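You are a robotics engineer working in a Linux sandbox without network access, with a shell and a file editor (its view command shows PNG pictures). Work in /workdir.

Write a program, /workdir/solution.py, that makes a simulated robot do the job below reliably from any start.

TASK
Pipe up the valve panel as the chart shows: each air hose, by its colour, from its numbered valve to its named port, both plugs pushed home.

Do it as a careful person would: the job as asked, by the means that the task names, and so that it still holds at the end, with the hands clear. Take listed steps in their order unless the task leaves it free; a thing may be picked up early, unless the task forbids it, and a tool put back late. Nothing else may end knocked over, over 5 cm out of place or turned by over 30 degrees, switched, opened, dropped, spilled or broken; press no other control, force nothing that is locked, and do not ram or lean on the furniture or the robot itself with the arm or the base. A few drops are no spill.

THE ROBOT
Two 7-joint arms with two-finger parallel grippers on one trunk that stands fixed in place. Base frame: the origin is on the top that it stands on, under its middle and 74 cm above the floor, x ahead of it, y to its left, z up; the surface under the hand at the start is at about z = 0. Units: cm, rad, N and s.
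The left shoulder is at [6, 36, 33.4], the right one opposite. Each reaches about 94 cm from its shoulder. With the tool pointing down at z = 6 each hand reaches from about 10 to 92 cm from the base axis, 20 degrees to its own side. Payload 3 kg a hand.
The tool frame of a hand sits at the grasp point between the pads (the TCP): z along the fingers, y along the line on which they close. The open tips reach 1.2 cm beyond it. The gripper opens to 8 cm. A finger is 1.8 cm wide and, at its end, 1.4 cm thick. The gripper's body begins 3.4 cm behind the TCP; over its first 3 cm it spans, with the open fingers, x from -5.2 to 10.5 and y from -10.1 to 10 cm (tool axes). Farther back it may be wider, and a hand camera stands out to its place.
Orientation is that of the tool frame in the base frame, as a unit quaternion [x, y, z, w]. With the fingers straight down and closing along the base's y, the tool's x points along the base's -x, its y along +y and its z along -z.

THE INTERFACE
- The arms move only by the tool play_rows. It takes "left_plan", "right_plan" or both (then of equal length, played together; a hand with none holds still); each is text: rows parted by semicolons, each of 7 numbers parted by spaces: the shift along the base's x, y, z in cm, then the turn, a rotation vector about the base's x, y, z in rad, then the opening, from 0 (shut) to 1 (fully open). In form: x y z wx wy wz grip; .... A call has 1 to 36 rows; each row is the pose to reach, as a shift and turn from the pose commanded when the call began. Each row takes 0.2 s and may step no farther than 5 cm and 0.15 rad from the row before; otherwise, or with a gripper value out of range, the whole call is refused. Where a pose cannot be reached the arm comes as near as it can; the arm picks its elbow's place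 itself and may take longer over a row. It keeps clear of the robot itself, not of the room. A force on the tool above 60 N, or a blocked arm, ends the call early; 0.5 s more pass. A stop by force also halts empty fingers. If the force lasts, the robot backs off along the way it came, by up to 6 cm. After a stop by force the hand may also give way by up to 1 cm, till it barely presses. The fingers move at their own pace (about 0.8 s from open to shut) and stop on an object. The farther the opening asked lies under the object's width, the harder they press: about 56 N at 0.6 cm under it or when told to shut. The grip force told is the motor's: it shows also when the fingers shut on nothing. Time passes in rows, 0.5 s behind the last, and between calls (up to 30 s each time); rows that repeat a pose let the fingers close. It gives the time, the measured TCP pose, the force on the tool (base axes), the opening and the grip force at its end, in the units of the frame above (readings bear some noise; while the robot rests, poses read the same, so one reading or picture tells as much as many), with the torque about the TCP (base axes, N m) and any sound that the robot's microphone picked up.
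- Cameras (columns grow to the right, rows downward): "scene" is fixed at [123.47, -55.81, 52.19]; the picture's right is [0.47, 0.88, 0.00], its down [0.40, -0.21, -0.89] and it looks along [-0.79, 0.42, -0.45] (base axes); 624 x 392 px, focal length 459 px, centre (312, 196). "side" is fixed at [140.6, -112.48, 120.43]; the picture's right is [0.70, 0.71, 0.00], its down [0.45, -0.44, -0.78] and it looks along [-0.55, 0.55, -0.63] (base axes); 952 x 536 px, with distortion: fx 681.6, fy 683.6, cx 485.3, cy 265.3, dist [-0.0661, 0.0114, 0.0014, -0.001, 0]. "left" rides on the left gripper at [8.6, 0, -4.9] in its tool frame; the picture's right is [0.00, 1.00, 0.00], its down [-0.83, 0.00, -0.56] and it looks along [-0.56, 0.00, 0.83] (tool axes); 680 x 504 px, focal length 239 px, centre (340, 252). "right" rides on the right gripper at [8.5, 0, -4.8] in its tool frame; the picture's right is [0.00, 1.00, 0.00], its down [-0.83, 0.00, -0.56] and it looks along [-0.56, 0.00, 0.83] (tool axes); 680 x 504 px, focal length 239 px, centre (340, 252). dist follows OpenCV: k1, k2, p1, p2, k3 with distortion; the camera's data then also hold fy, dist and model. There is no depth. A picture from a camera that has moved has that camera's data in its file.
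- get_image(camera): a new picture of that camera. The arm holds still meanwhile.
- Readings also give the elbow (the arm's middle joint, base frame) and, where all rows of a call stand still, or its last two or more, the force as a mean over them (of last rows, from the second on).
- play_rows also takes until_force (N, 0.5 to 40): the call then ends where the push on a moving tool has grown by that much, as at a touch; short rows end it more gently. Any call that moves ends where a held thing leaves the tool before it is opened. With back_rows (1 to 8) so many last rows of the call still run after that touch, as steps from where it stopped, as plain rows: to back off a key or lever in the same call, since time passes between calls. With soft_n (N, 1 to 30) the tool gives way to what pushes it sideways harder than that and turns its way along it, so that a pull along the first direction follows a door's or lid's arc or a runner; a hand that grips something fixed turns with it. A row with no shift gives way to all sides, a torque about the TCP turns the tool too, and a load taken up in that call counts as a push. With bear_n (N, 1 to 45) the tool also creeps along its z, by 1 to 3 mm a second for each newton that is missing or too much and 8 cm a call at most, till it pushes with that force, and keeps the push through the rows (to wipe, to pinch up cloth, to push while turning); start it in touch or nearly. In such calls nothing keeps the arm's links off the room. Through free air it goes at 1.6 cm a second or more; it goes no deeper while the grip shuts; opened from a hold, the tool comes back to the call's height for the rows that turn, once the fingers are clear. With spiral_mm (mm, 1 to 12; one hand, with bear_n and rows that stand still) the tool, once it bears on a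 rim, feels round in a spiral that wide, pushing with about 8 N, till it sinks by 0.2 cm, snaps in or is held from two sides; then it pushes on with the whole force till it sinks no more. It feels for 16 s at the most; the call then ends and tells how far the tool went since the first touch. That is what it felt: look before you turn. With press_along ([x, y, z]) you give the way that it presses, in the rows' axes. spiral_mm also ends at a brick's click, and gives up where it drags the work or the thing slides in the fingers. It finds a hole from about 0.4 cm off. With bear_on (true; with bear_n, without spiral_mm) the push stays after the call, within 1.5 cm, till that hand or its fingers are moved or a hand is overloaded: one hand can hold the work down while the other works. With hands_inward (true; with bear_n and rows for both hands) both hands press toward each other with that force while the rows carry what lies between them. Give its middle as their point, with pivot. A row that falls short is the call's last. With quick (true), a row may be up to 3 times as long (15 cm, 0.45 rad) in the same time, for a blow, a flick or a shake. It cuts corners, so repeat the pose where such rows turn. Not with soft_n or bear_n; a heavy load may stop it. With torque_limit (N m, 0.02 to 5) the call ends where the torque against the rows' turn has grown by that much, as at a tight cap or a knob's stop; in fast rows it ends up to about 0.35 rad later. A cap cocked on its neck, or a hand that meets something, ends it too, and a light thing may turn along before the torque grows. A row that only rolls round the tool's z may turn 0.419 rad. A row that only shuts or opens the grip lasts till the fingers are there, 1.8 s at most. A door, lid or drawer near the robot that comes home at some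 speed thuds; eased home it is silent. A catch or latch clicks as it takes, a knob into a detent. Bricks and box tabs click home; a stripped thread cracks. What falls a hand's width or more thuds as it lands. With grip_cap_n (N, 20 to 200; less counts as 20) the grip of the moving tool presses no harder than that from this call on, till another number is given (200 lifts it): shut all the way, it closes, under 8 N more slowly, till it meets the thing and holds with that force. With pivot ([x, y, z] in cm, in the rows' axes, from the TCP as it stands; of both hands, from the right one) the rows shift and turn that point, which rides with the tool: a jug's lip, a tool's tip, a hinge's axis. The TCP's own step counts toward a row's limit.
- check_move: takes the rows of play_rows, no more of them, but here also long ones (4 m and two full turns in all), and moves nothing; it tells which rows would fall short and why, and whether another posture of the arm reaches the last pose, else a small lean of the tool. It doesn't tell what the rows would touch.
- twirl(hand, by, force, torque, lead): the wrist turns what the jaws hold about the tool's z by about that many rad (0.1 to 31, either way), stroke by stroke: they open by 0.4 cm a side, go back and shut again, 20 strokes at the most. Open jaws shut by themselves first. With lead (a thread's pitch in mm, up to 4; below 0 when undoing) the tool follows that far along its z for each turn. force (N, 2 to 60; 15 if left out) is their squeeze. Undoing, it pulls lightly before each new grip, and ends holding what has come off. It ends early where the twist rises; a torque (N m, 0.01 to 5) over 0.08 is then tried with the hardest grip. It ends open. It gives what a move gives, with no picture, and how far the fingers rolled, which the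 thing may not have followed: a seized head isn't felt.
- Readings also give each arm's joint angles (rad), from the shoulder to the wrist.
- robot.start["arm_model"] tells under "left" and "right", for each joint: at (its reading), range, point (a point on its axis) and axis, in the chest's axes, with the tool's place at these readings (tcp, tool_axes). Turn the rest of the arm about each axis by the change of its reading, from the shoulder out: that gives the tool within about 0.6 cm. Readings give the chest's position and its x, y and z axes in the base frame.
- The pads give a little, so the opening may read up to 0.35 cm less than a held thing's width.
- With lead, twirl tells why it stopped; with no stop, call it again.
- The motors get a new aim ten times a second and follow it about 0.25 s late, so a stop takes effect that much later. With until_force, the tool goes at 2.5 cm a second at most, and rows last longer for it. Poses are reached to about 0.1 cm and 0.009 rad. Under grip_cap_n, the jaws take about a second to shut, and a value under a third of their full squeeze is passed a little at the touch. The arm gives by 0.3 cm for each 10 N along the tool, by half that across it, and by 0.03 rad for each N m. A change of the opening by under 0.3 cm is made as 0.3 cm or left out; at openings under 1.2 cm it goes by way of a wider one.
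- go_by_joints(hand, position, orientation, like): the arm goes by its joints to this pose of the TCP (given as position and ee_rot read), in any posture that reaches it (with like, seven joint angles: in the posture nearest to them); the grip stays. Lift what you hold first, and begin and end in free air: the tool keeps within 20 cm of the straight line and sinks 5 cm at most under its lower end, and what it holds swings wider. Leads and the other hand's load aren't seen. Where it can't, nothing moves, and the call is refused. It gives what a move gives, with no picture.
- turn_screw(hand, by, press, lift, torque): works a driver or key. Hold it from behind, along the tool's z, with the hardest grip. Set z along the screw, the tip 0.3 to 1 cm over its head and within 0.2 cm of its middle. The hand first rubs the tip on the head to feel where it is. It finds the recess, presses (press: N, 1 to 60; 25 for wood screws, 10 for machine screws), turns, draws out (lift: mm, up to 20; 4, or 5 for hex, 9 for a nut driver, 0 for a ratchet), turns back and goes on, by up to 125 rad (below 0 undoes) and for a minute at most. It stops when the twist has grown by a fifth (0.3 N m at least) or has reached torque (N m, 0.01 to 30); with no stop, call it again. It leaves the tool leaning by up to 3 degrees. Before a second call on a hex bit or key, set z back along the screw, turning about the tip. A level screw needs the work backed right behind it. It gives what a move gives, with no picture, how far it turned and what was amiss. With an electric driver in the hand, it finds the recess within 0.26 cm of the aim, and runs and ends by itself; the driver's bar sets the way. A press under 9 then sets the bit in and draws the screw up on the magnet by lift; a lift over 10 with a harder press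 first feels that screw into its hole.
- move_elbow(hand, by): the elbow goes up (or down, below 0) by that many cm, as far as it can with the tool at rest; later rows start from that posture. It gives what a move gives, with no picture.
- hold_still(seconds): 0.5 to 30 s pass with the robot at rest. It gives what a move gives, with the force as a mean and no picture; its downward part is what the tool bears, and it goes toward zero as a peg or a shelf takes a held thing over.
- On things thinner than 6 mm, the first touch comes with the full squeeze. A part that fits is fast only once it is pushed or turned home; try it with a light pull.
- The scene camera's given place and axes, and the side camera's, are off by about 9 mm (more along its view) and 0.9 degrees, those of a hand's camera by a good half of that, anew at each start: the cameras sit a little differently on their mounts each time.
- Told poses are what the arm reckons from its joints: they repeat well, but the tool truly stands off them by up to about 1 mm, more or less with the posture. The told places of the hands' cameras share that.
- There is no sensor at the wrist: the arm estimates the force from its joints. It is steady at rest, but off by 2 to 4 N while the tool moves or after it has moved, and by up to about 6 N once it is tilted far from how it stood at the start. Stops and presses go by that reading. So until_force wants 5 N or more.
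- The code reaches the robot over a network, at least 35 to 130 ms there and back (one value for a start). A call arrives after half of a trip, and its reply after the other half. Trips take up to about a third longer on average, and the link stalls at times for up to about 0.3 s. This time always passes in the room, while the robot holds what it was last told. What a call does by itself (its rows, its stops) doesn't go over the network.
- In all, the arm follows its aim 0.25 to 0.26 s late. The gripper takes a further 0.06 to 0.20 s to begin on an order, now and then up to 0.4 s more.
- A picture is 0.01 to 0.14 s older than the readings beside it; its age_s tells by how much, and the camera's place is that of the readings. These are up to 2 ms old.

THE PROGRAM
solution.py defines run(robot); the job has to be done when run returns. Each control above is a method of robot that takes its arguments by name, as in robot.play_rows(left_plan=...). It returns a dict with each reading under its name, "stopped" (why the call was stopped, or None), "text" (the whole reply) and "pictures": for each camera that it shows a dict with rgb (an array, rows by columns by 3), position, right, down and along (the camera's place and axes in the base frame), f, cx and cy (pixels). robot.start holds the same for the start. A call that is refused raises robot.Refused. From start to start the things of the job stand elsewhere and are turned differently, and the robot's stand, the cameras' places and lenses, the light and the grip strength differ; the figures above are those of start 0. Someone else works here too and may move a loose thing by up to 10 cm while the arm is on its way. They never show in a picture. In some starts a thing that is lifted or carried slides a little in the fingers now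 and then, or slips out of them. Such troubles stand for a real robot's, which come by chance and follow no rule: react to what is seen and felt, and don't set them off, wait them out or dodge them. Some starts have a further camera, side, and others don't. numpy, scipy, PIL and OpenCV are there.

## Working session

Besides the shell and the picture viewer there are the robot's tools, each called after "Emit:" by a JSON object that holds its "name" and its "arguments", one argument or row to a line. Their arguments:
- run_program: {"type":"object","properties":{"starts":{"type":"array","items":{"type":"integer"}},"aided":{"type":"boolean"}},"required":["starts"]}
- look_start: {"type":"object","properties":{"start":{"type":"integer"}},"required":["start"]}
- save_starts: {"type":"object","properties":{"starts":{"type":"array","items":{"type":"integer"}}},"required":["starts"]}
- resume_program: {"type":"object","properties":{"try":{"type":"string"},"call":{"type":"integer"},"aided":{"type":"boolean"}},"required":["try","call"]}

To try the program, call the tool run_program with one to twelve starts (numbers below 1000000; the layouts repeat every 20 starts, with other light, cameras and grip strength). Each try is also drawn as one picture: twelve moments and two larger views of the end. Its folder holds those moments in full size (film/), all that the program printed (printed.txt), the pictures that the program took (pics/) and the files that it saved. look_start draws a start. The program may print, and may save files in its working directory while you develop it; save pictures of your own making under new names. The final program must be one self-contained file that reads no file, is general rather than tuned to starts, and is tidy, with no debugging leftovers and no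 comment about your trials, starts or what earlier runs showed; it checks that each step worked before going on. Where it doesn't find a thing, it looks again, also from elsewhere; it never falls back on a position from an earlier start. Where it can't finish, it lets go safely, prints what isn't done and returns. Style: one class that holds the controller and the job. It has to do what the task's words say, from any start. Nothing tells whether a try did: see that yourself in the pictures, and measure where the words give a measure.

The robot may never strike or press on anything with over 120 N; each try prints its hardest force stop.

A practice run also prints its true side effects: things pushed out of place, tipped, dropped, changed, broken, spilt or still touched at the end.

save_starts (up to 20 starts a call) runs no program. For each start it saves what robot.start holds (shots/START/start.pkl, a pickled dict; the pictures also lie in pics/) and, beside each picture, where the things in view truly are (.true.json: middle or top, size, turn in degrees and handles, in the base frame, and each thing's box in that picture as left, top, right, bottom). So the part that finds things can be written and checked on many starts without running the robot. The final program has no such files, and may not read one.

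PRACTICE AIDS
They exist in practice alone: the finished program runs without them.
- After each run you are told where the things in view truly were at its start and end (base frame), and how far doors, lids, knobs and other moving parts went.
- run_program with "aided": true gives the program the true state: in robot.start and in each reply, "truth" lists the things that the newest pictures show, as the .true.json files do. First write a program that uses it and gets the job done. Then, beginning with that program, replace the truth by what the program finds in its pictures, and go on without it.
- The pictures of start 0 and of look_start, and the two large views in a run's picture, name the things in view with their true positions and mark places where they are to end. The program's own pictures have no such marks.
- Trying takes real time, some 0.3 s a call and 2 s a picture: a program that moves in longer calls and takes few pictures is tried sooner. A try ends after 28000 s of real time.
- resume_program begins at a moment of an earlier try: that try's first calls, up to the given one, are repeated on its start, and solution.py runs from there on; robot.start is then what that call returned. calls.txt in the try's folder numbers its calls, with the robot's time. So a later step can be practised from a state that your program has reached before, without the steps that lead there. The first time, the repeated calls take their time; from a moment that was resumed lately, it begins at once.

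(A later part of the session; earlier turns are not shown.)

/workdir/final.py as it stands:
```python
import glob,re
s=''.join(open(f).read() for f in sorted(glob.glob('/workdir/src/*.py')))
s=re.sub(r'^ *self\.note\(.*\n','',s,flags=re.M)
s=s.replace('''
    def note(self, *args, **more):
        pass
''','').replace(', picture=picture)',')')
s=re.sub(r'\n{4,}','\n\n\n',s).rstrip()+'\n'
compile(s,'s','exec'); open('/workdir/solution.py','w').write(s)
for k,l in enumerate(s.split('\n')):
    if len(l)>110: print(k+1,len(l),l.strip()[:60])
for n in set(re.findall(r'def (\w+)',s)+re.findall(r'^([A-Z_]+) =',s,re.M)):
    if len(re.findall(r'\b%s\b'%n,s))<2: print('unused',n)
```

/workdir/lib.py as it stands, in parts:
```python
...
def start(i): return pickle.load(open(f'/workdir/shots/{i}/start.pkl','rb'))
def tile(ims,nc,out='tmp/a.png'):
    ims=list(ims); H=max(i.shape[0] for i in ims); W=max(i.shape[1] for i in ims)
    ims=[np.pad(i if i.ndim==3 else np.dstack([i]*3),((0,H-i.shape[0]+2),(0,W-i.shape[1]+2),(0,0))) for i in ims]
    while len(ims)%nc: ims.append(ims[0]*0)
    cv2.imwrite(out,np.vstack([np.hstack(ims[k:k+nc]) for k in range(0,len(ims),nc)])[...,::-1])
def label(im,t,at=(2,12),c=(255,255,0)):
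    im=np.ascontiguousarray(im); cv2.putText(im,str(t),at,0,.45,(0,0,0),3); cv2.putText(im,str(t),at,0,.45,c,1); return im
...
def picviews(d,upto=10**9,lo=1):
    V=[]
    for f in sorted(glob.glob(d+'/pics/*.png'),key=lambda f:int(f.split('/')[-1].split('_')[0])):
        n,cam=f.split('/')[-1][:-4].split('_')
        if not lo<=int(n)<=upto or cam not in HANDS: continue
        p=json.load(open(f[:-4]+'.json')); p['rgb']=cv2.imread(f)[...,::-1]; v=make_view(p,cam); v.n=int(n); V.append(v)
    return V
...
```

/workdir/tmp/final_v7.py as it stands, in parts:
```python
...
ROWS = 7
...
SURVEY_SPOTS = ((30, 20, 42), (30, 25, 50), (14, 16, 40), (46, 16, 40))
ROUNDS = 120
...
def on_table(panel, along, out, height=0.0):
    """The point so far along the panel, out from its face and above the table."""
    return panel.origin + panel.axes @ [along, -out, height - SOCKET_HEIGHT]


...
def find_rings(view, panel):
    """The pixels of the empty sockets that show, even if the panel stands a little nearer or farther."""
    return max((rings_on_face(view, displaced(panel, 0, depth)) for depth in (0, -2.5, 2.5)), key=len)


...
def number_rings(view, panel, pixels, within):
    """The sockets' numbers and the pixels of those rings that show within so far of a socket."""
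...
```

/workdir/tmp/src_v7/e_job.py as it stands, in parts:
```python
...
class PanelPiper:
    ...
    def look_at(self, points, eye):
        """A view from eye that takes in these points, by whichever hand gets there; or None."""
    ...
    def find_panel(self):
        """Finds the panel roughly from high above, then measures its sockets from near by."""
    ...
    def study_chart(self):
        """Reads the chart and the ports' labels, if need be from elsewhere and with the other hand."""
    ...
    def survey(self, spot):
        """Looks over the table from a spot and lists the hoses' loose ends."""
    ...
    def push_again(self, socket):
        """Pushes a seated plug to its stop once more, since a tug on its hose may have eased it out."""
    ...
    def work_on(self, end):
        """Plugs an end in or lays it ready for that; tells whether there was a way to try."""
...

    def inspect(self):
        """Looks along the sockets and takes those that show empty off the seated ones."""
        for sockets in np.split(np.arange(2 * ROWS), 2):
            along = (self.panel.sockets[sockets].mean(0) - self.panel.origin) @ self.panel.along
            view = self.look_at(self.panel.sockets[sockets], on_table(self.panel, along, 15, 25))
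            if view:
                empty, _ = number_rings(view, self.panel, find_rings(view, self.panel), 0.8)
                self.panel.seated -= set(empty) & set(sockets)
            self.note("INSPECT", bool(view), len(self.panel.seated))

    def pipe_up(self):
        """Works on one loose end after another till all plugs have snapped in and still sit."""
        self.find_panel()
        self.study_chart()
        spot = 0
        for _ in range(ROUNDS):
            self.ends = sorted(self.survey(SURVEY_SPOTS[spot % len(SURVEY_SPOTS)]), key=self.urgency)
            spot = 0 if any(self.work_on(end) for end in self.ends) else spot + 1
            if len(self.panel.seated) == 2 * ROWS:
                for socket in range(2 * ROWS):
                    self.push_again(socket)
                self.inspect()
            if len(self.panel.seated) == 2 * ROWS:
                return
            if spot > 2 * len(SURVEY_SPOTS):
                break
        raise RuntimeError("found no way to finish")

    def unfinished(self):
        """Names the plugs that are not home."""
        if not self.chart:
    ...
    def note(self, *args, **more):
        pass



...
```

View /workdir/tmp/a.png

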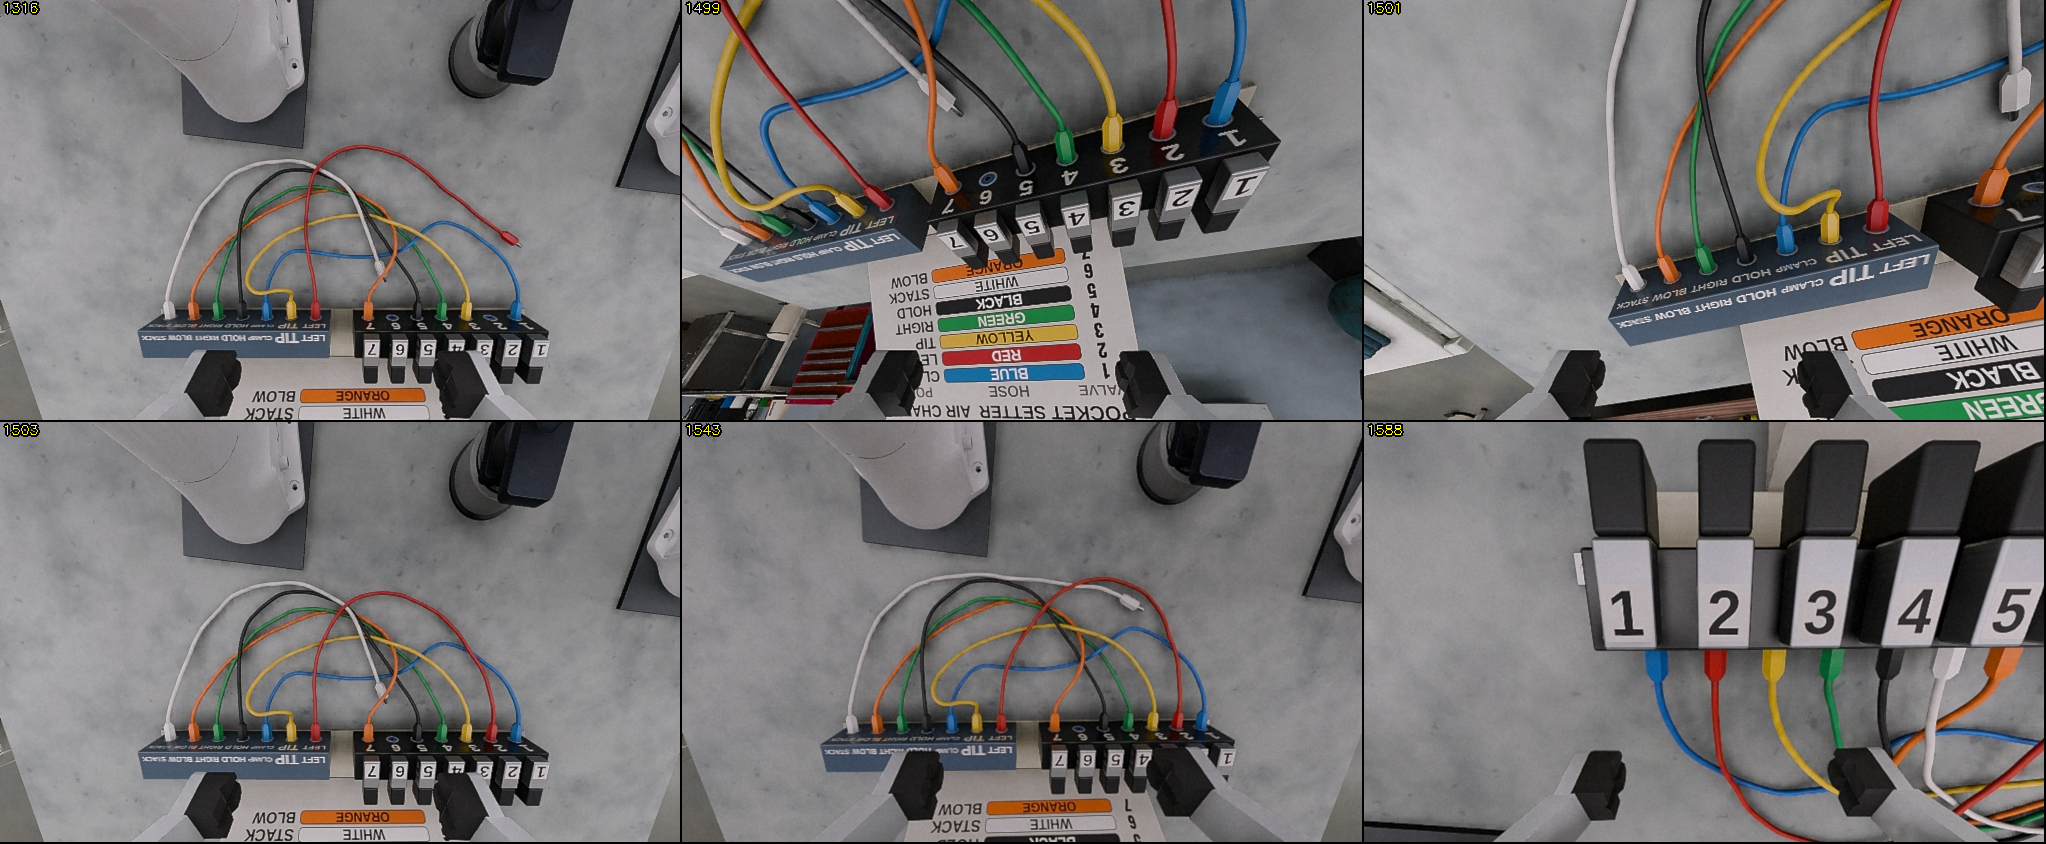

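```bash
cd /workdir && for d in runs/*/; do if [ -f $d/calls.txt ]; then echo "$(tail -1 $d/calls.txt | cut -c1-50 | tr -d '\n') | $(ls $d/pics 2>/dev/null | grep -c png) $d"; else echo "0 nocalls $d"; fi; done | sort -n | awk '{a[NR]=$0} /nocalls/{print} END{for(i=NR-14;i<=NR;i++)print a[i]}'; ls -la --time-style=full-iso runs/032_start147/pics | sort -k6,7 | tail -4; df -h /workdir | tail -1; du -sh runs
```

```text
0 nocalls runs/032_start147/
991 2156.3 s get_image | 155 runs/024_start223/
1013 2234.1 s get_image | 155 runs/032_start143/
1021 2238.6 s get_image | 168 runs/031_start129/
1031 2231.5 s get_image | 155 runs/032_start141/
1057 2343.2 s get_image | 186 runs/024_start210/
1085 2201.3 s go_by_joints | 0 runs/014_start17/
1101 2594.4 s get_image | 205 runs/022_start219/
1119 2388.5 s get_image | 222 runs/017_start118/
1124 2466.5 s get_image | 188 runs/024_start222/
1127 2415.2 s get_image | 215 runs/017_start112/
1198 2652.8 s get_image | 189 runs/025_start127/
1219 2335.9 s play_rows | 0 runs/010_start3/
1298 2854.3 s get_image | 214 runs/031_start133/
1347 2878.5 s get_image | 258 runs/022_start214/
1540 3240.2 s get_image | 340 runs/025_start126/
-rw-r--r-- 1 agent agent 577248 1970-01-01 00:00:00.000000000 +0000 053_right.png
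-rw-r--r-- 1 agent agent 731964 1970-01-01 00:00:00.000000000 +0000 000_side.png
drwxr-xr-x 4 agent agent   4096 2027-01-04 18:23:46.352015064 +0000 ..
drwxr-xr-x 2 agent agent  20480 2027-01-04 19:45:09.083047010 +0000 .
/dev/vda        252G   16G   66G  20% /
14G	runs
```

```bash
cd /workdir; python3 - <<'E'
exec(open('lib.py').read())
V=[v for v in picviews('runs/032_start147',1320) if 40<v.place[2]<43]
print(len(V))
ims=[label(cv2.resize(v.rgb[70:350,70:620],None,fx=.72,fy=.72,interpolation=cv2.INTER_AREA),v.n) for v in V]
tile(ims[:30],5,'tmp/a.png'); tile(ims[30:],5,'tmp/b.png')
E
```

```text
54
```

View /workdir/tmp/a.png

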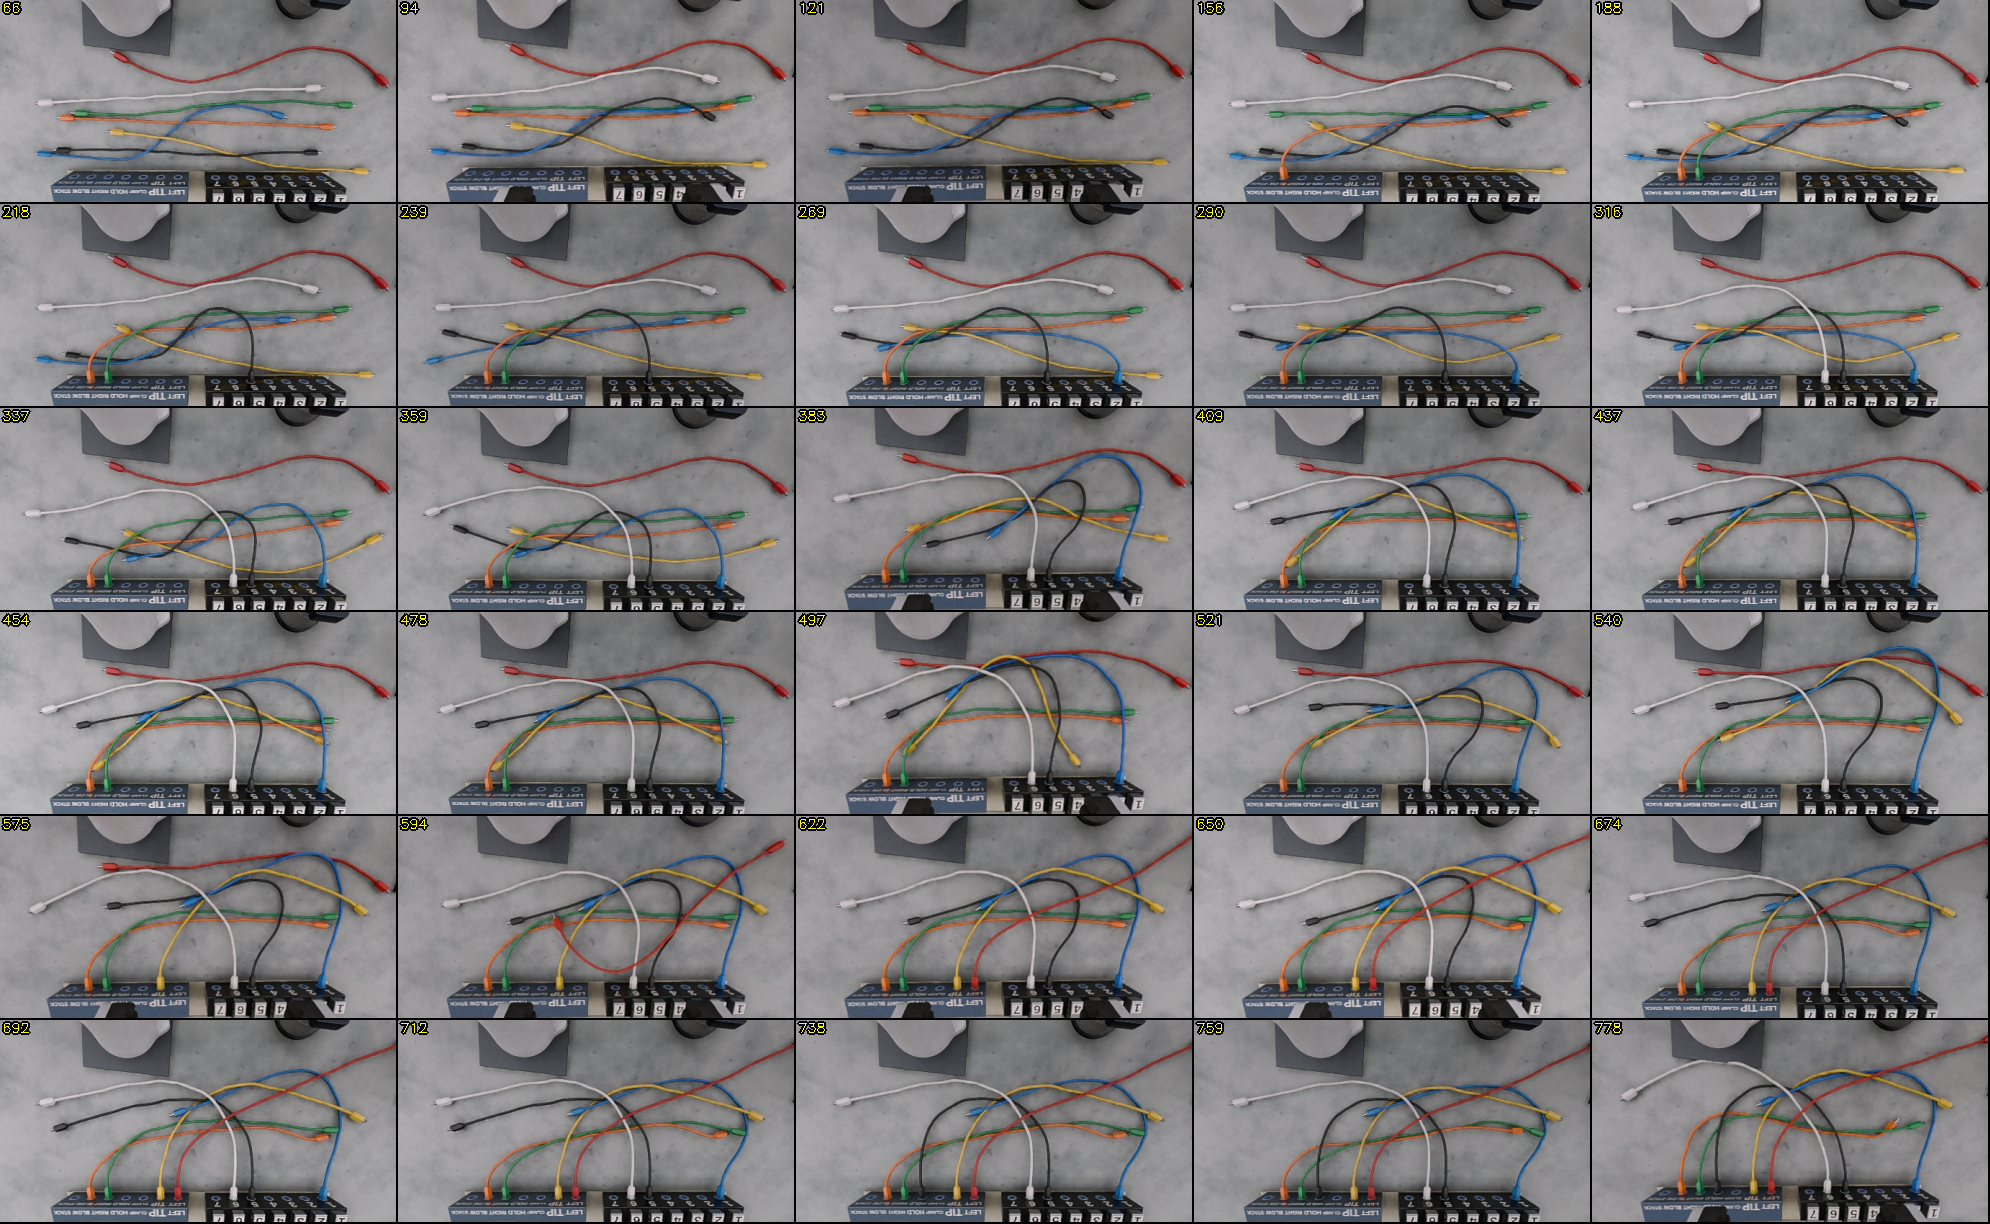

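View /workdir/tmp/b.png

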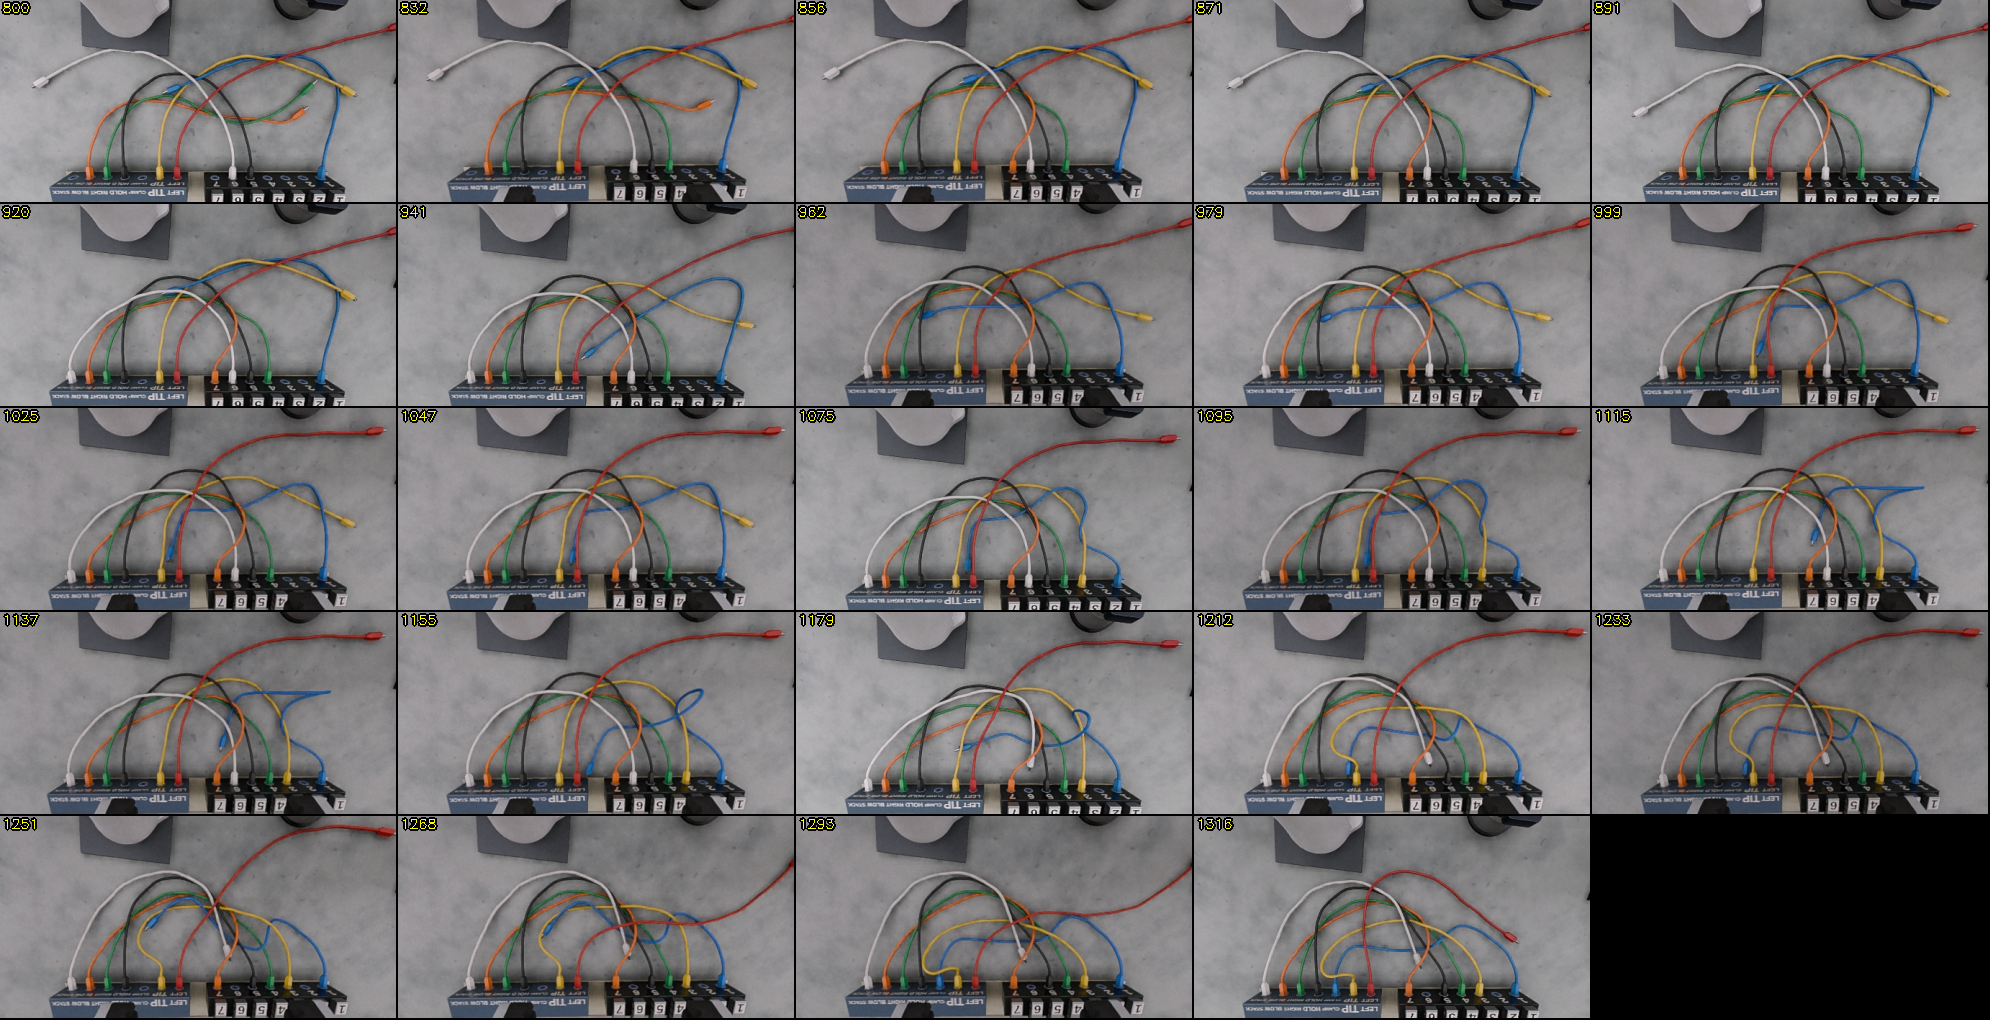

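```bash
cd /workdir; cat > solution.py <<'E'
def run(robot):
    long_time = abs(robot.start["left_position"][0] - 64.02) < 0.05
    for k in range(140 if long_time else 1900):
        r = robot.hold_still(seconds=30 if long_time else 0.5)
        open("progress.txt", "w").write(f"{k} {r['t']}\n")
    print("done", k, r["t"])
E
```

```text
(no output)
```

Emit:
{"name": "run_program", "arguments": {
  "starts": [0,1],
  "aided": true
}}

```text
start 0: the program ran to its end; ended at 4280 s after 140 calls; force stops 0; side effects: none; picture: runs/033_start0/film.png
truly, at the start (base frame, cm): blue air hose middle [56.4, -13.7, 0.4]; blue hose plug middle [28.4, -7.1, 1.3], turned 91.0 degrees; blue hose plug middle [85.1, -17.2, 0.7], turned 36.0 degrees; red air hose middle [42.5, -22.5, 0.3]; red hose plug middle [11.4, -16.2, 0.7], turned -65.0 degrees; red hose plug middle [73.6, -28.7, 0.7], turned 157.0 degrees; yellow air hose middle [40.9, 1.5, 0.3]; yellow hose plug middle [9.7, 4.9, 0.7], turned -73.0 degrees; yellow hose plug middle [72.0, -4.1, 0.7], turned -113.0 degrees; green air hose middle [47.2, -19.5, 0.3]; green hose plug middle [16.1, -15.8, 0.7], turned -38.0 degrees; green hose plug middle [77.6, -19.9, 0.7], turned -65.0 degrees; black air hose middle [51.6, -6.1, 0.3]; black hose plug middle [22.7, 2.5, 0.7], turned 34.0 degrees; black hose plug middle [82.7, -6.5, 0.7], turned -47.0 degrees; white air hose middle [48.1, -23.1, 0.5]
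truly, at the end (base frame, cm): blue air hose middle [56.4, -13.7, 0.4]; blue hose plug middle [28.4, -7.1, 1.3], turned 91.0 degrees; blue hose plug middle [85.1, -17.2, 0.7], turned 36.0 degrees; red air hose middle [42.5, -22.5, 0.3]; red hose plug middle [11.4, -16.2, 0.7], turned -65.0 degrees; red hose plug middle [73.6, -28.7, 0.7], turned 157.0 degrees; yellow air hose middle [40.9, 1.5, 0.3]; yellow hose plug middle [9.7, 4.9, 0.7], turned -73.0 degrees; yellow hose plug middle [72.0, -4.1, 0.7], turned -113.0 degrees; green air hose middle [47.2, -19.5, 0.3]; green hose plug middle [16.1, -15.8, 0.7], turned -38.0 degrees; green hose plug middle [77.6, -19.9, 0.7], turned -65.0 degrees; black air hose middle [51.6, -6.1, 0.3]; black hose plug middle [22.7, 2.5, 0.7], turned 34.0 degrees; black hose plug middle [82.7, -6.5, 0.7], turned -47.0 degrees; white air hose middle [48.1, -23.1, 0.5]
done 139 4279.5

start 1: the program ran to its end; ended at 1992 s after 1900 calls; force stops 0; side effects: none; picture: runs/033_start1/film.png
truly, at the start (base frame, cm): blue air hose middle [33.5, -12.4, -0.5]; blue hose plug middle [25.5, 18.3, -0.2], turned 130.0 degrees; blue hose plug middle [41.4, -43.1, -0.2], turned -58.0 degrees; red air hose middle [23.8, -12.3, -0.4]; red hose plug middle [10.8, 16.0, -0.2], turned -85.0 degrees; red hose plug middle [33.6, -42.4, -0.2], turned 122.0 degrees; yellow air hose middle [38.9, 2.7, -0.5]; yellow hose plug middle [36.4, 34.3, -0.2], turned -42.0 degrees; yellow hose plug middle [41.4, -28.8, -0.2], turned 180.0 degrees; green air hose middle [23.4, -6.6, -0.2]; green hose plug middle [21.1, 24.1, -0.2], turned -155.0 degrees; green hose plug middle [27.6, -35.6, -0.2], turned -47.0 degrees;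 black air hose middle [33.5, -5.9, -0.4]; black hose plug middle [31.0, 25.2, -0.2], turned -22.0 degrees; black hose plug middle [38.7, -37.1, -0.2], turned -85.0 degrees; white air hose middle [19.3, -5.6, -0.5]
truly, at the end (base frame, cm): blue air hose middle [33.5, -12.4, -0.5]; blue hose plug middle [25.5, 18.3, -0.2], turned 130.0 degrees; blue hose plug middle [41.4, -43.1, -0.2], turned -58.0 degrees; red air hose middle [23.8, -12.3, -0.4]; red hose plug middle [10.8, 16.0, -0.2], turned -85.0 degrees; red hose plug middle [33.6, -42.4, -0.2], turned 122.0 degrees; yellow air hose middle [38.9, 2.7, -0.5]; yellow hose plug middle [36.4, 34.3, -0.2], turned -42.0 degrees; yellow hose plug middle [41.4, -28.8, -0.2], turned 180.0 degrees; green air hose middle [23.4, -6.6, -0.2]; green hose plug middle [21.1, 24.1, -0.2], turned -155.0 degrees; green hose plug middle [27.6, -35.6, -0.2], turned -47.0 degrees; black air hose middle [33.5, -5.9, -0.4]; black hose plug middle [31.0, 25.2, -0.2], turned -22.0 degrees; black hose plug middle [38.7, -37.1, -0.2], turned -85.0 degrees; white air hose middle [19.3, -5.6, -0.5]
done 1899 1991.6
```

```bash
cd /workdir && python3 - <<'E'
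p='src/e_job.py'; s=open(p).read()
old=s[s.index('    def inspect(self):'):s.index('            if spot > 2 * len(SURVEY_SPOTS):')]
new='''    def inspect(self):
        """Looks along the sockets and takes those that show empty off the seated ones."""
        for sockets in np.split(np.arange(2 * ROWS), 2):
            along = (self.panel.sockets[sockets].mean(0) - self.panel.origin) @ self.panel.along
            view = self.look_at(self.panel.sockets[sockets], on_table(self.panel, along, 15, 25))
            if view:
                empty, _ = number_rings(view, self.panel, find_rings(view, self.panel), 0.8)
                self.panel.seated -= set(empty) & set(sockets)
            self.note("INSPECT", bool(view), len(self.panel.seated))

    def all_seated(self):
        """Whether every plug has snapped in and, on a fresh look, none has come out again."""
        if len(self.panel.seated) == 2 * ROWS:
            self.inspect()
        return len(self.panel.seated) == 2 * ROWS

    def pipe_up(self):
        """Works on one loose end after another till all plugs have snapped in and still sit."""
        self.find_panel()
        self.study_chart()
        spot = 0
        for _ in range(ROUNDS):
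            self.ends = sorted(self.survey(SURVEY_SPOTS[spot % len(SURVEY_SPOTS)]), key=self.urgency)
            spot = 0 if any(self.work_on(end) for end in self.ends) else spot + 1
            if self.all_seated():
                for socket in range(2 * ROWS):
                    self.push_again(socket)
            if self.all_seated():
                return
'''
open(p,'w').write(s.replace(old,new))
E
python3 final.py; diff solution.py tmp/final_v7.py; cat src/c_hoses.py src/c_tchart.py
```

```text
unused __init__
1506,1511d1505
<     def all_seated(self):
<         """Whether every plug has snapped in and, on a fresh look, none has come out again."""
<         if len(self.panel.seated) == 2 * ROWS:
<             self.inspect()
<         return len(self.panel.seated) == 2 * ROWS
< 
1520c1514
<             if self.all_seated():
---
>             if len(self.panel.seated) == 2 * ROWS:
1523c1517,1518
<             if self.all_seated():
---
>                 self.inspect()
>             if len(self.panel.seated) == 2 * ROWS:
# ---------------------------------------------------------------- the hoses


def hue_and_chroma(colours):
    red, green, blue = np.moveaxis(colours, -1, 0)
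    a, b = red - (green + blue) / 2, 0.866 * (green - blue)
    return (np.degrees(np.arctan2(b, a)) + 60) % 360 - 60, np.hypot(a, b)


def split_red_from_orange(hues):
    """The hue midway between red and orange in this light, which shifts both along with yellow."""
    split = max(span(-2, 30, 1), key=lambda hue: sum(
        np.log1p(ramp(abs(hues - hue - peak), 9, 2).sum()) for peak in (-10, 10, 32)))
    for _ in range(6):
        red, orange = hues[abs(hues - split + 9) < 9], hues[abs(hues - split - 9) < 9]
        if min(len(red), len(orange)) > 100:
            split = (np.median(red) + np.median(orange)) / 2
    return split


def name_hues(hue, split, spare=0):
    """For each colour, which hues belong to it."""
    bands = {"red": (split - 22, split), "orange": (split, split + 20), "yellow": (split + 20, 65),
             "green": (105, 170), "blue": (190, 235)}
    return {colour: ramp(np.minimum(hue - low, high - hue) + spare, -2, 2)
            for colour, (low, high) in bands.items()}


def colour_signs(picture, step, palette):
    """For each colour: how strongly a hose and a plug of it show, and the least that counts as full."""
    balanced = picture / np.median(picture, axis=(0, 1))
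    grey = np.uint8(np.clip(100 * balanced.mean(-1), 1, 255))
    near = cv2.morphologyEx(cv2.blur(grey, (3, 3)), cv2.MORPH_CLOSE, disc(1.5 / step))
    ground = cv2.medianBlur(near, 2 * round(4.5 / step) + 1)
    hue, chroma = hue_and_chroma(balanced * 100 / np.maximum(ground, 80)[..., None])
    neutral, smooth = ramp(chroma, 0.2, 0.1), cv2.GaussianBlur(grey, (0, 0), 0.08 / step)
    glow = smooth / ground - 1
    ridge = smooth / cv2.morphologyEx(smooth, cv2.MORPH_OPEN, disc(1.2 / step)) - 1
    if palette is None:
        contrast = np.quantile(neutral * np.minimum(glow, ridge), 1 - 10 / step ** 2 / grey.size)
        palette = Bag(split=split_red_from_orange(hue[chroma > 0.3]), white=np.clip(contrast, 0.05, 0.33))
    hoses, plugs = name_hues(hue, palette.split), name_hues(hue, palette.split, 4)
    signs = {colour: (hoses[colour] * chroma, plugs[colour] * chroma, 0.33) for colour in hoses}
    white = (neutral * ramp(glow, 0.2 * palette.white - 0.04, 0.55 * palette.white - 0.01)
             * ramp(ridge / palette.white, 0.2, 0.8))
    light = grey / np.maximum(0.5 * ground + 0.5 * np.minimum(near, ground), 70)
    dark = np.float32(neutral * np.minimum(0.7 - light, 0.34))
    black = neutral * cv2.morphologyEx(dark, cv2.MORPH_CLOSE, disc(0.45 / step))
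    black = cv2.morphologyEx(black, cv2.MORPH_OPEN, disc(0.21 / step - 1))
    return {**signs, "white": (white, white, 1), "black": (black, black, 0.34)}, palette


def map_table(view, panel, middle, size, step, palette=None):
    """The table from above, as layers of likeness (0 to 1) for each colour."""
    corner = middle - size[0] / 2 * panel.along + size[1] / 2 * panel.inward
    points = lattice(corner, panel.along, -panel.inward, *(span(0, side, step) for side in size))
    pixels, coarse = project(view, points), cv2.resize(points, (2 * size[0], 2 * size[1]))
    sight = np.min([room_distance(panel, coarse + part * (view.place - coarse))
                    for part in span(0, 0.7, 0.1)], axis=0)
    plates = np.maximum(abs(points[..., 0] - 2) - 4, abs(abs(points[..., 1]) - 36)) < 11
    seen = in_frame(view, pixels) & (cv2.resize(sight, points.shape[1::-1]) > 0.8)
    picture = sample(cv2.GaussianBlur(view.rgb, (0, 0), 0.6), pixels)
    picture[~seen] = np.median(picture[seen], axis=0) if seen.any() else 128
    signs, palette = colour_signs(picture, step, palette)
    layers, plugs = {}, {}
    for colour, (hose, plug, least) in signs.items():
        valid = seen & ~plates if colour == "black" else seen
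        full = max(np.quantile(hose * valid, 1 - 2 / (size[0] * size[1])), least)
        layers[colour], plugs[colour] = (ramp(sign * valid, 0.25 * full, 0.8 * full) for sign in (hose, plug))
    others = {colour: np.max([layers[name] for name in layers if name != colour], axis=0)
              * (1 - plugs[colour]) for colour in layers}
    return Bag(corner=corner, axes=np.column_stack([panel.along, -panel.inward]) / step, step=step,
               points=points, layers=layers, plugs=plugs, others=others, seen=seen, palette=palette,
               eye=view.place, picture=picture)


def read_map(table, layer, points):
    pixels = (points - table.corner) @ table.axes
    return map_coordinates(layer, np.moveaxis(pixels[..., ::-1], -1, 0), order=1, mode="nearest")


def patch(place, heading, lengthwise, crosswise):
    """The points of a level rectangle, laid out about a place and a heading."""
    return lattice(place, level(heading), level(heading + np.pi / 2), lengthwise, crosswise)


def crowding(table, colour, place, heading, long, wide):
    """The area (cm2) that other hoses cover in a rectangle with these half sides."""
    points = patch(place, heading, span(-long, long, 0.2), span(-wide, wide, 0.2))
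    return 0.04 * (read_map(table, table.others[colour], points) > 0.6).sum()


def hemmed_in(table, plug):
    """Whether another hose lies where the fingers have to stand beside this plug."""
    middle = plug.place - GRIP_BACK * level(plug.heading)
    return crowding(table, plug.colour, middle, plug.heading, 1.2, 2.6) > 0.15


def centre_on_hose(table, colour, place, heading):
    """The middle of the hose that passes near a place; None if there is none."""
    points = patch(place, heading, span(-0.8, 0.8, 0.2), span(-3, 3, 0.05))
    profile = np.convolve(read_map(table, table.plugs[colour], points).mean(1),
                          np.hanning(17) / 8, "same")
    return points[profile.argmax()].mean(0) if profile.max() > 0.3 else None


def straddle(table, colour, place, heading, widest=OPEN):
    """Where fingers that close across a heading tread on and take in the least of other hoses."""
    lengthwise, aside = span(-1.1, 1.1, 0.1), span(-6, 6, 0.1)
    points = patch(place, heading, lengthwise, aside)
    own, others = ((ramp(read_map(table, layers[colour], points), 0.3, 0.8)
                    * ramp(abs(lengthwise), 1.2, 0.5)).max(1) for layers in (table.plugs, table.others))
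    apart = aside - aside[:, None]
    trodden = ((np.maximum(own, abs(aside) < 0.35) * ramp(abs(apart), 1.2, 0.5)).max(1) ** 2
               + (others * ramp(abs(apart), 1.0, 0.3)).max(1) ** 2)
    strays = abs(np.cumsum(others) - others[aside < 0].sum()) / 6
    costs = 10 * trodden + 10 * strays + 0.2 * abs(aside)
    costs = np.where((aside[:, None] < -1.25) & (aside > 1.25) & (apart < widest + FINGER),
                     costs[:, None] + costs, np.inf)
    low, high = aside[list(np.unravel_index(costs.argmin(), costs.shape))]
    return Bag(place=place + (low + high) / 2 * level(heading + np.pi / 2),
               opening=high - low - FINGER, cost=costs.min())


def dragged(line, index, steps, swings):
    """How a hose comes to lie if its point at index is carried by each step and turned by each swing."""
    lines = np.tile(line @ [1, 1j, 0], (len(steps), 1))
    for _ in range(4):
        old = lines.copy()
        lines[:, index] += steps @ [1, 1j, 0] / 4
        for k in [*range(index - 1, -1, -1), *range(index + 1, len(line))]:
            last = k + np.sign(index - k)
            link = old[:, k] - old[:, last] + 1e-9
            trailing = np.angle(8 + (old[:, last] - lines[:, last]) / link)
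            stiff = np.exp(-((k - index) / 11) ** 2)
            lines[:, k] = lines[:, last] + link * np.exp(1j * (stiff * swings / 4 + (1 - stiff) * trailing))
    return np.stack([lines.real, lines.imag, np.full(lines.shape, line[0, 2])], -1)


def follow(table, gain, place):
    """The smooth line from a place that gathers the most gain: its score and its points."""
    bends, headings = span(-0.5, 0.5, 0.1), np.arange(6) * np.pi / 3
    lines, scores = np.tile(place, (6, 1, 1)), np.zeros(6)
    best, line = 0, lines[0]
    for _ in range(HOSE_LENGTH + 8):
        headings = (headings[:, None] + bends).ravel()
        lines = np.repeat(lines, len(bends), axis=0)
        ends = lines[:, -1] + np.column_stack([np.cos(headings), np.sin(headings), 0 * headings])
        again = np.linalg.norm(lines - ends[:, None], axis=-1).min(1) < 0.8
        scores = (scores[:, None] - 3 * bends ** 2).ravel() + read_map(table, gain, ends) - again
        order = np.argsort(-scores)
        cells = np.round(np.column_stack([ends[:, :2] * 3, headings * 5])) @ [1e6, 1e3, 1]
        keep = order[np.sort(np.unique(cells[order], return_index=True)[1])[:80]]
        lines = np.concatenate([lines, ends[:, None]], axis=1)[keep]
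        headings, scores = headings[keep], scores[keep]
        if scores[0] > best:
            best, line = scores[0], lines[0]
    return best, line


def longest_stretch(table, colour, layer):
    """The longest unbroken run of hose in a layer; it may pass under other hoses."""
    covered = np.maximum(table.others[colour], ~table.seen)
    gain = np.maximum(layer, 0.15 * covered) - 0.25
    gain[[0, -1]] = gain[:, [0, -1]] = -0.25
    _, pieces, sizes, _ = cv2.connectedComponentsWithStats(np.uint8(layer > 0.4))
    found = [(0, np.empty((0, 3)))]
    for piece in 1 + np.argsort(-sizes[1:, cv2.CC_STAT_AREA])[:3]:
        seed = table.points[pieces == piece][layer[pieces == piece].argmax()]
        if not any((np.linalg.norm(line - seed, axis=1) < 1).any() for _, line in found):
            found.append(follow(table, gain, follow(table, gain, seed)[1][-1]))
    return max(found, key=lambda pair: pair[0])[1]


def gap_cost(table, line, more):
    """How unlikely it is that one stretch of hose goes on as the other; hidden parts count little."""
    open_table = cv2.erode(np.uint8(table.seen), disc(1.2 / table.step))
    seen = read_map(table, open_table, np.linspace(line[-1], more[0], 12)).mean()
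    return np.linalg.norm(line[-1] - more[0]) * (0.2 + 0.8 * seen)


def find_hose(table, colour):
    """Points a centimetre apart along the hose of this colour, as far as it shows."""
    layer = cv2.GaussianBlur(table.layers[colour], (0, 0), 0.15 / table.step)
    line = longest_stretch(table, colour, layer)
    while 8 < len(line) < HOSE_LENGTH - 3:
        pixels = np.int32((line - table.corner) @ table.axes)
        cv2.polylines(layer, [pixels], False, 0, round(1.8 / table.step))
        more = longest_stretch(table, colour, layer)
        if len(more) < 4:
            break
        line, more = min(product((line, line[::-1]), (more, more[::-1])),
                         key=lambda pair: gap_cost(table, *pair))
        gap = round(np.linalg.norm(line[-1] - more[0]))
        if gap_cost(table, line, more) > 6 or len(line) + gap + len(more) > HOSE_LENGTH + 9:
            break
        line = np.vstack([line, np.linspace(line[-1], more[0], gap + 1)[1:-1], more])
    return line


def plug_pattern():
    """Where a plug and its hose's end show their colour from above, and how much that counts."""
    lengthwise, crosswise = span(-4.0, 3.4, 0.15), span(-1.35, 1.35, 0.15)
    ahead, aside = np.meshgrid(lengthwise, abs(crosswise))
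    radius = np.interp(ahead, [-2.3, -1.6], [0.33, 0.78])
    shown = ramp(aside - radius, 0.15, -0.15) * ramp(ahead, 0.9, 0.6)
    weight = np.where(ahead < -2.6, 0.6, 1.0) * ~((aside < 0.5) & (ahead > 0.9) & (ahead < 2.3))
    return Bag(lengthwise=lengthwise, crosswise=crosswise, shown=shown,
               weight=weight / np.linalg.norm(weight * shown))


PLUG_PATTERN = plug_pattern()


def fit_plug(table, colour, place, heading):
    """The plug of this colour near a place and heading, with the share of it that fits badly."""
    pattern, nudges = PLUG_PATTERN, 0.03 * np.eye(3)

    def misfits(values):
        points = patch(np.r_[values[:2], 0], values[2], pattern.lengthwise, pattern.crosswise)
        shown = read_map(table, table.plugs[colour], points)
        covered = read_map(table, table.others[colour], points)
        return (pattern.weight * (shown - pattern.shown) * (1 - 0.4 * covered)).ravel()

    def slopes(values):
        return np.transpose([misfits(values + n) - misfits(values - n) for n in nudges]) / 0.06

    spots = patch(place, heading, span(-2.4, 1.8, 0.6), span(-1, 1, 0.5)).reshape(-1, 3)
    start = min((np.r_[spot[:2], heading + swing] for spot in spots for swing in (-0.3, 0, 0.3)),
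                key=lambda values: (misfits(values) ** 2).sum())
    fit = least_squares(misfits, start, slopes, max_nfev=15)
    return Bag(colour=colour, place=np.r_[fit.x[:2], table.corner[2]], heading=fit.x[2],
               pitch=0.0, doubt=2 * fit.cost, eye=table.eye)


def in_depth(plug, again):
    """A plug with its height and pitch, from two sightings that both took it to lie flat."""
    ray = plug.place - plug.eye
    first, second = (np.cross(p.place - p.eye, level(p.heading)) for p in (plug, again))
    place = plug.eye + ray * (second @ (again.eye - plug.eye)) / (second @ ray)
    axis = unit(np.cross(first, second))
    axis *= np.sign(axis @ level(plug.heading))
    lift, pitch = place[2] - plug.place[2], 0.8 * np.arcsin(axis[2]) + 0.03
    if again.doubt > 0.3 or not -1.2 < lift < 4 or abs(pitch) > 0.5 or lift < 0.2 and abs(pitch) < 0.08:
        return plug
    return Bag(**{**vars(plug), "place": place if lift > 0 else plug.place, "heading": bearing(axis),
                  "pitch": pitch})


# ---------------------------------------------------------------- the chart


def chart_plane(panel):
    """The points of the chart, which leans behind the panel."""
    down = -0.5 * panel.inward - 0.866 * UP
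    return lattice(on_table(panel, 30, -12), panel.along, down, span(-28, 28, 0.1),
                   span(-27, -1, 0.1))


def label_plane(panel, socket):
    """The points of the label over a port."""
    return lattice(socket, panel.along, -UP, span(-2.05, 2.05, 0.05), span(-3.8, -1.5, 0.05))


def word_shape(ink):
    """A word's picture cut to its ink and brought to one size, as a unit vector."""
    ink = ramp(ink, np.percentile(ink, 25), np.percentile(ink, 99) + 1e-3)
    left, top, width, height = cv2.boundingRect(np.uint8(ink > 0.45))
    word = cv2.resize(ink[top:top + max(height, 1), left:left + max(width, 1)], (64, 16))
    word = cv2.GaussianBlur(word, (0, 0), 1.0) - cv2.GaussianBlur(word, (0, 0), 6.0)
    return unit(word.ravel() + 1e-9)


def read_chart(chart_view, label_view, panel):
    """For each colour the numbers of its valve's and its port's socket; None if unsure."""
    sheet = sample(chart_view.rgb, project(chart_view, chart_plane(panel)))
    sheet = np.float32(sheet / np.percentile(sheet, 75, axis=(0, 1)))
    (hue, chroma), grey = hue_and_chroma(sheet), sheet.mean(-1)
    shares = name_hues(hue, split_red_from_orange(hue[chroma > 0.3]))
    masks = {colour: share * chroma > 0.22 for colour, share in shares.items()}
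    barred = sum(mask.sum(0) > 3 for mask in masks.values()) >= 4
    barred = barred & (grey[:, [min(4 - barred[::-1].argmax(), -1)]] > 0.6)
    masks["black"] = (grey < 0.45) & (chroma < 0.12)
    middles, spreads = {}, []
    for colour, mask in masks.items():
        mask = cv2.morphologyEx(np.uint8(mask & barred), cv2.MORPH_OPEN, disc(4))
        spots = np.argwhere(mask)[:, ::-1]
        if len(spots) < 600:
            return None
        ends = [spots[abs(spots[:, 0] - x) < 15].mean(0) for x in np.percentile(spots[:, 0], [1, 99])]
        middles[colour] = np.mean(ends, axis=0)
        spreads.append(ends[1] - ends[0])
    bar, colours = np.median(spreads, axis=0), sorted(middles, key=lambda c: middles[c][1])
    places = np.array([middles[colour] for colour in colours])
    gaps = np.diff(places[:, 1])
    rows = np.r_[0, np.cumsum(np.round(gaps / np.median(gaps)))].astype(int)
    if rows[-1] >= ROWS or len(set(rows)) < len(rows):
        return None
    down, first = np.polyfit(rows, places, 1)
    labels = np.array([word_shape(sample(label_view.rgb, project(
        label_view, label_plane(panel, socket))).mean(-1)) for socket in panel.sockets[ROWS:]])
    best, chart = 0, None
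    for white in set(range(rows[-1] - ROWS + 1, ROWS)) - set(rows):
        order = sorted(zip([*rows, white], [*colours, "white"]))
        words = np.array([word_shape(-sample(grey, lattice(
            first + row * down, bar, down, span(0.565, 1.08, 0.004), span(-0.5, 0.5, 0.04))))
            for row, _ in order])
        likeness = words @ labels.T
        valves, ports = linear_sum_assignment(-likeness)
        fits = likeness[valves, ports]
        if (fits > 0.45).sum() >= ROWS - 1 and fits.sum() > best:
            best = fits.sum()
            chart = {order[valve][1]: (valve, ROWS + port) for valve, port in zip(valves, ports)}
    return chart
```

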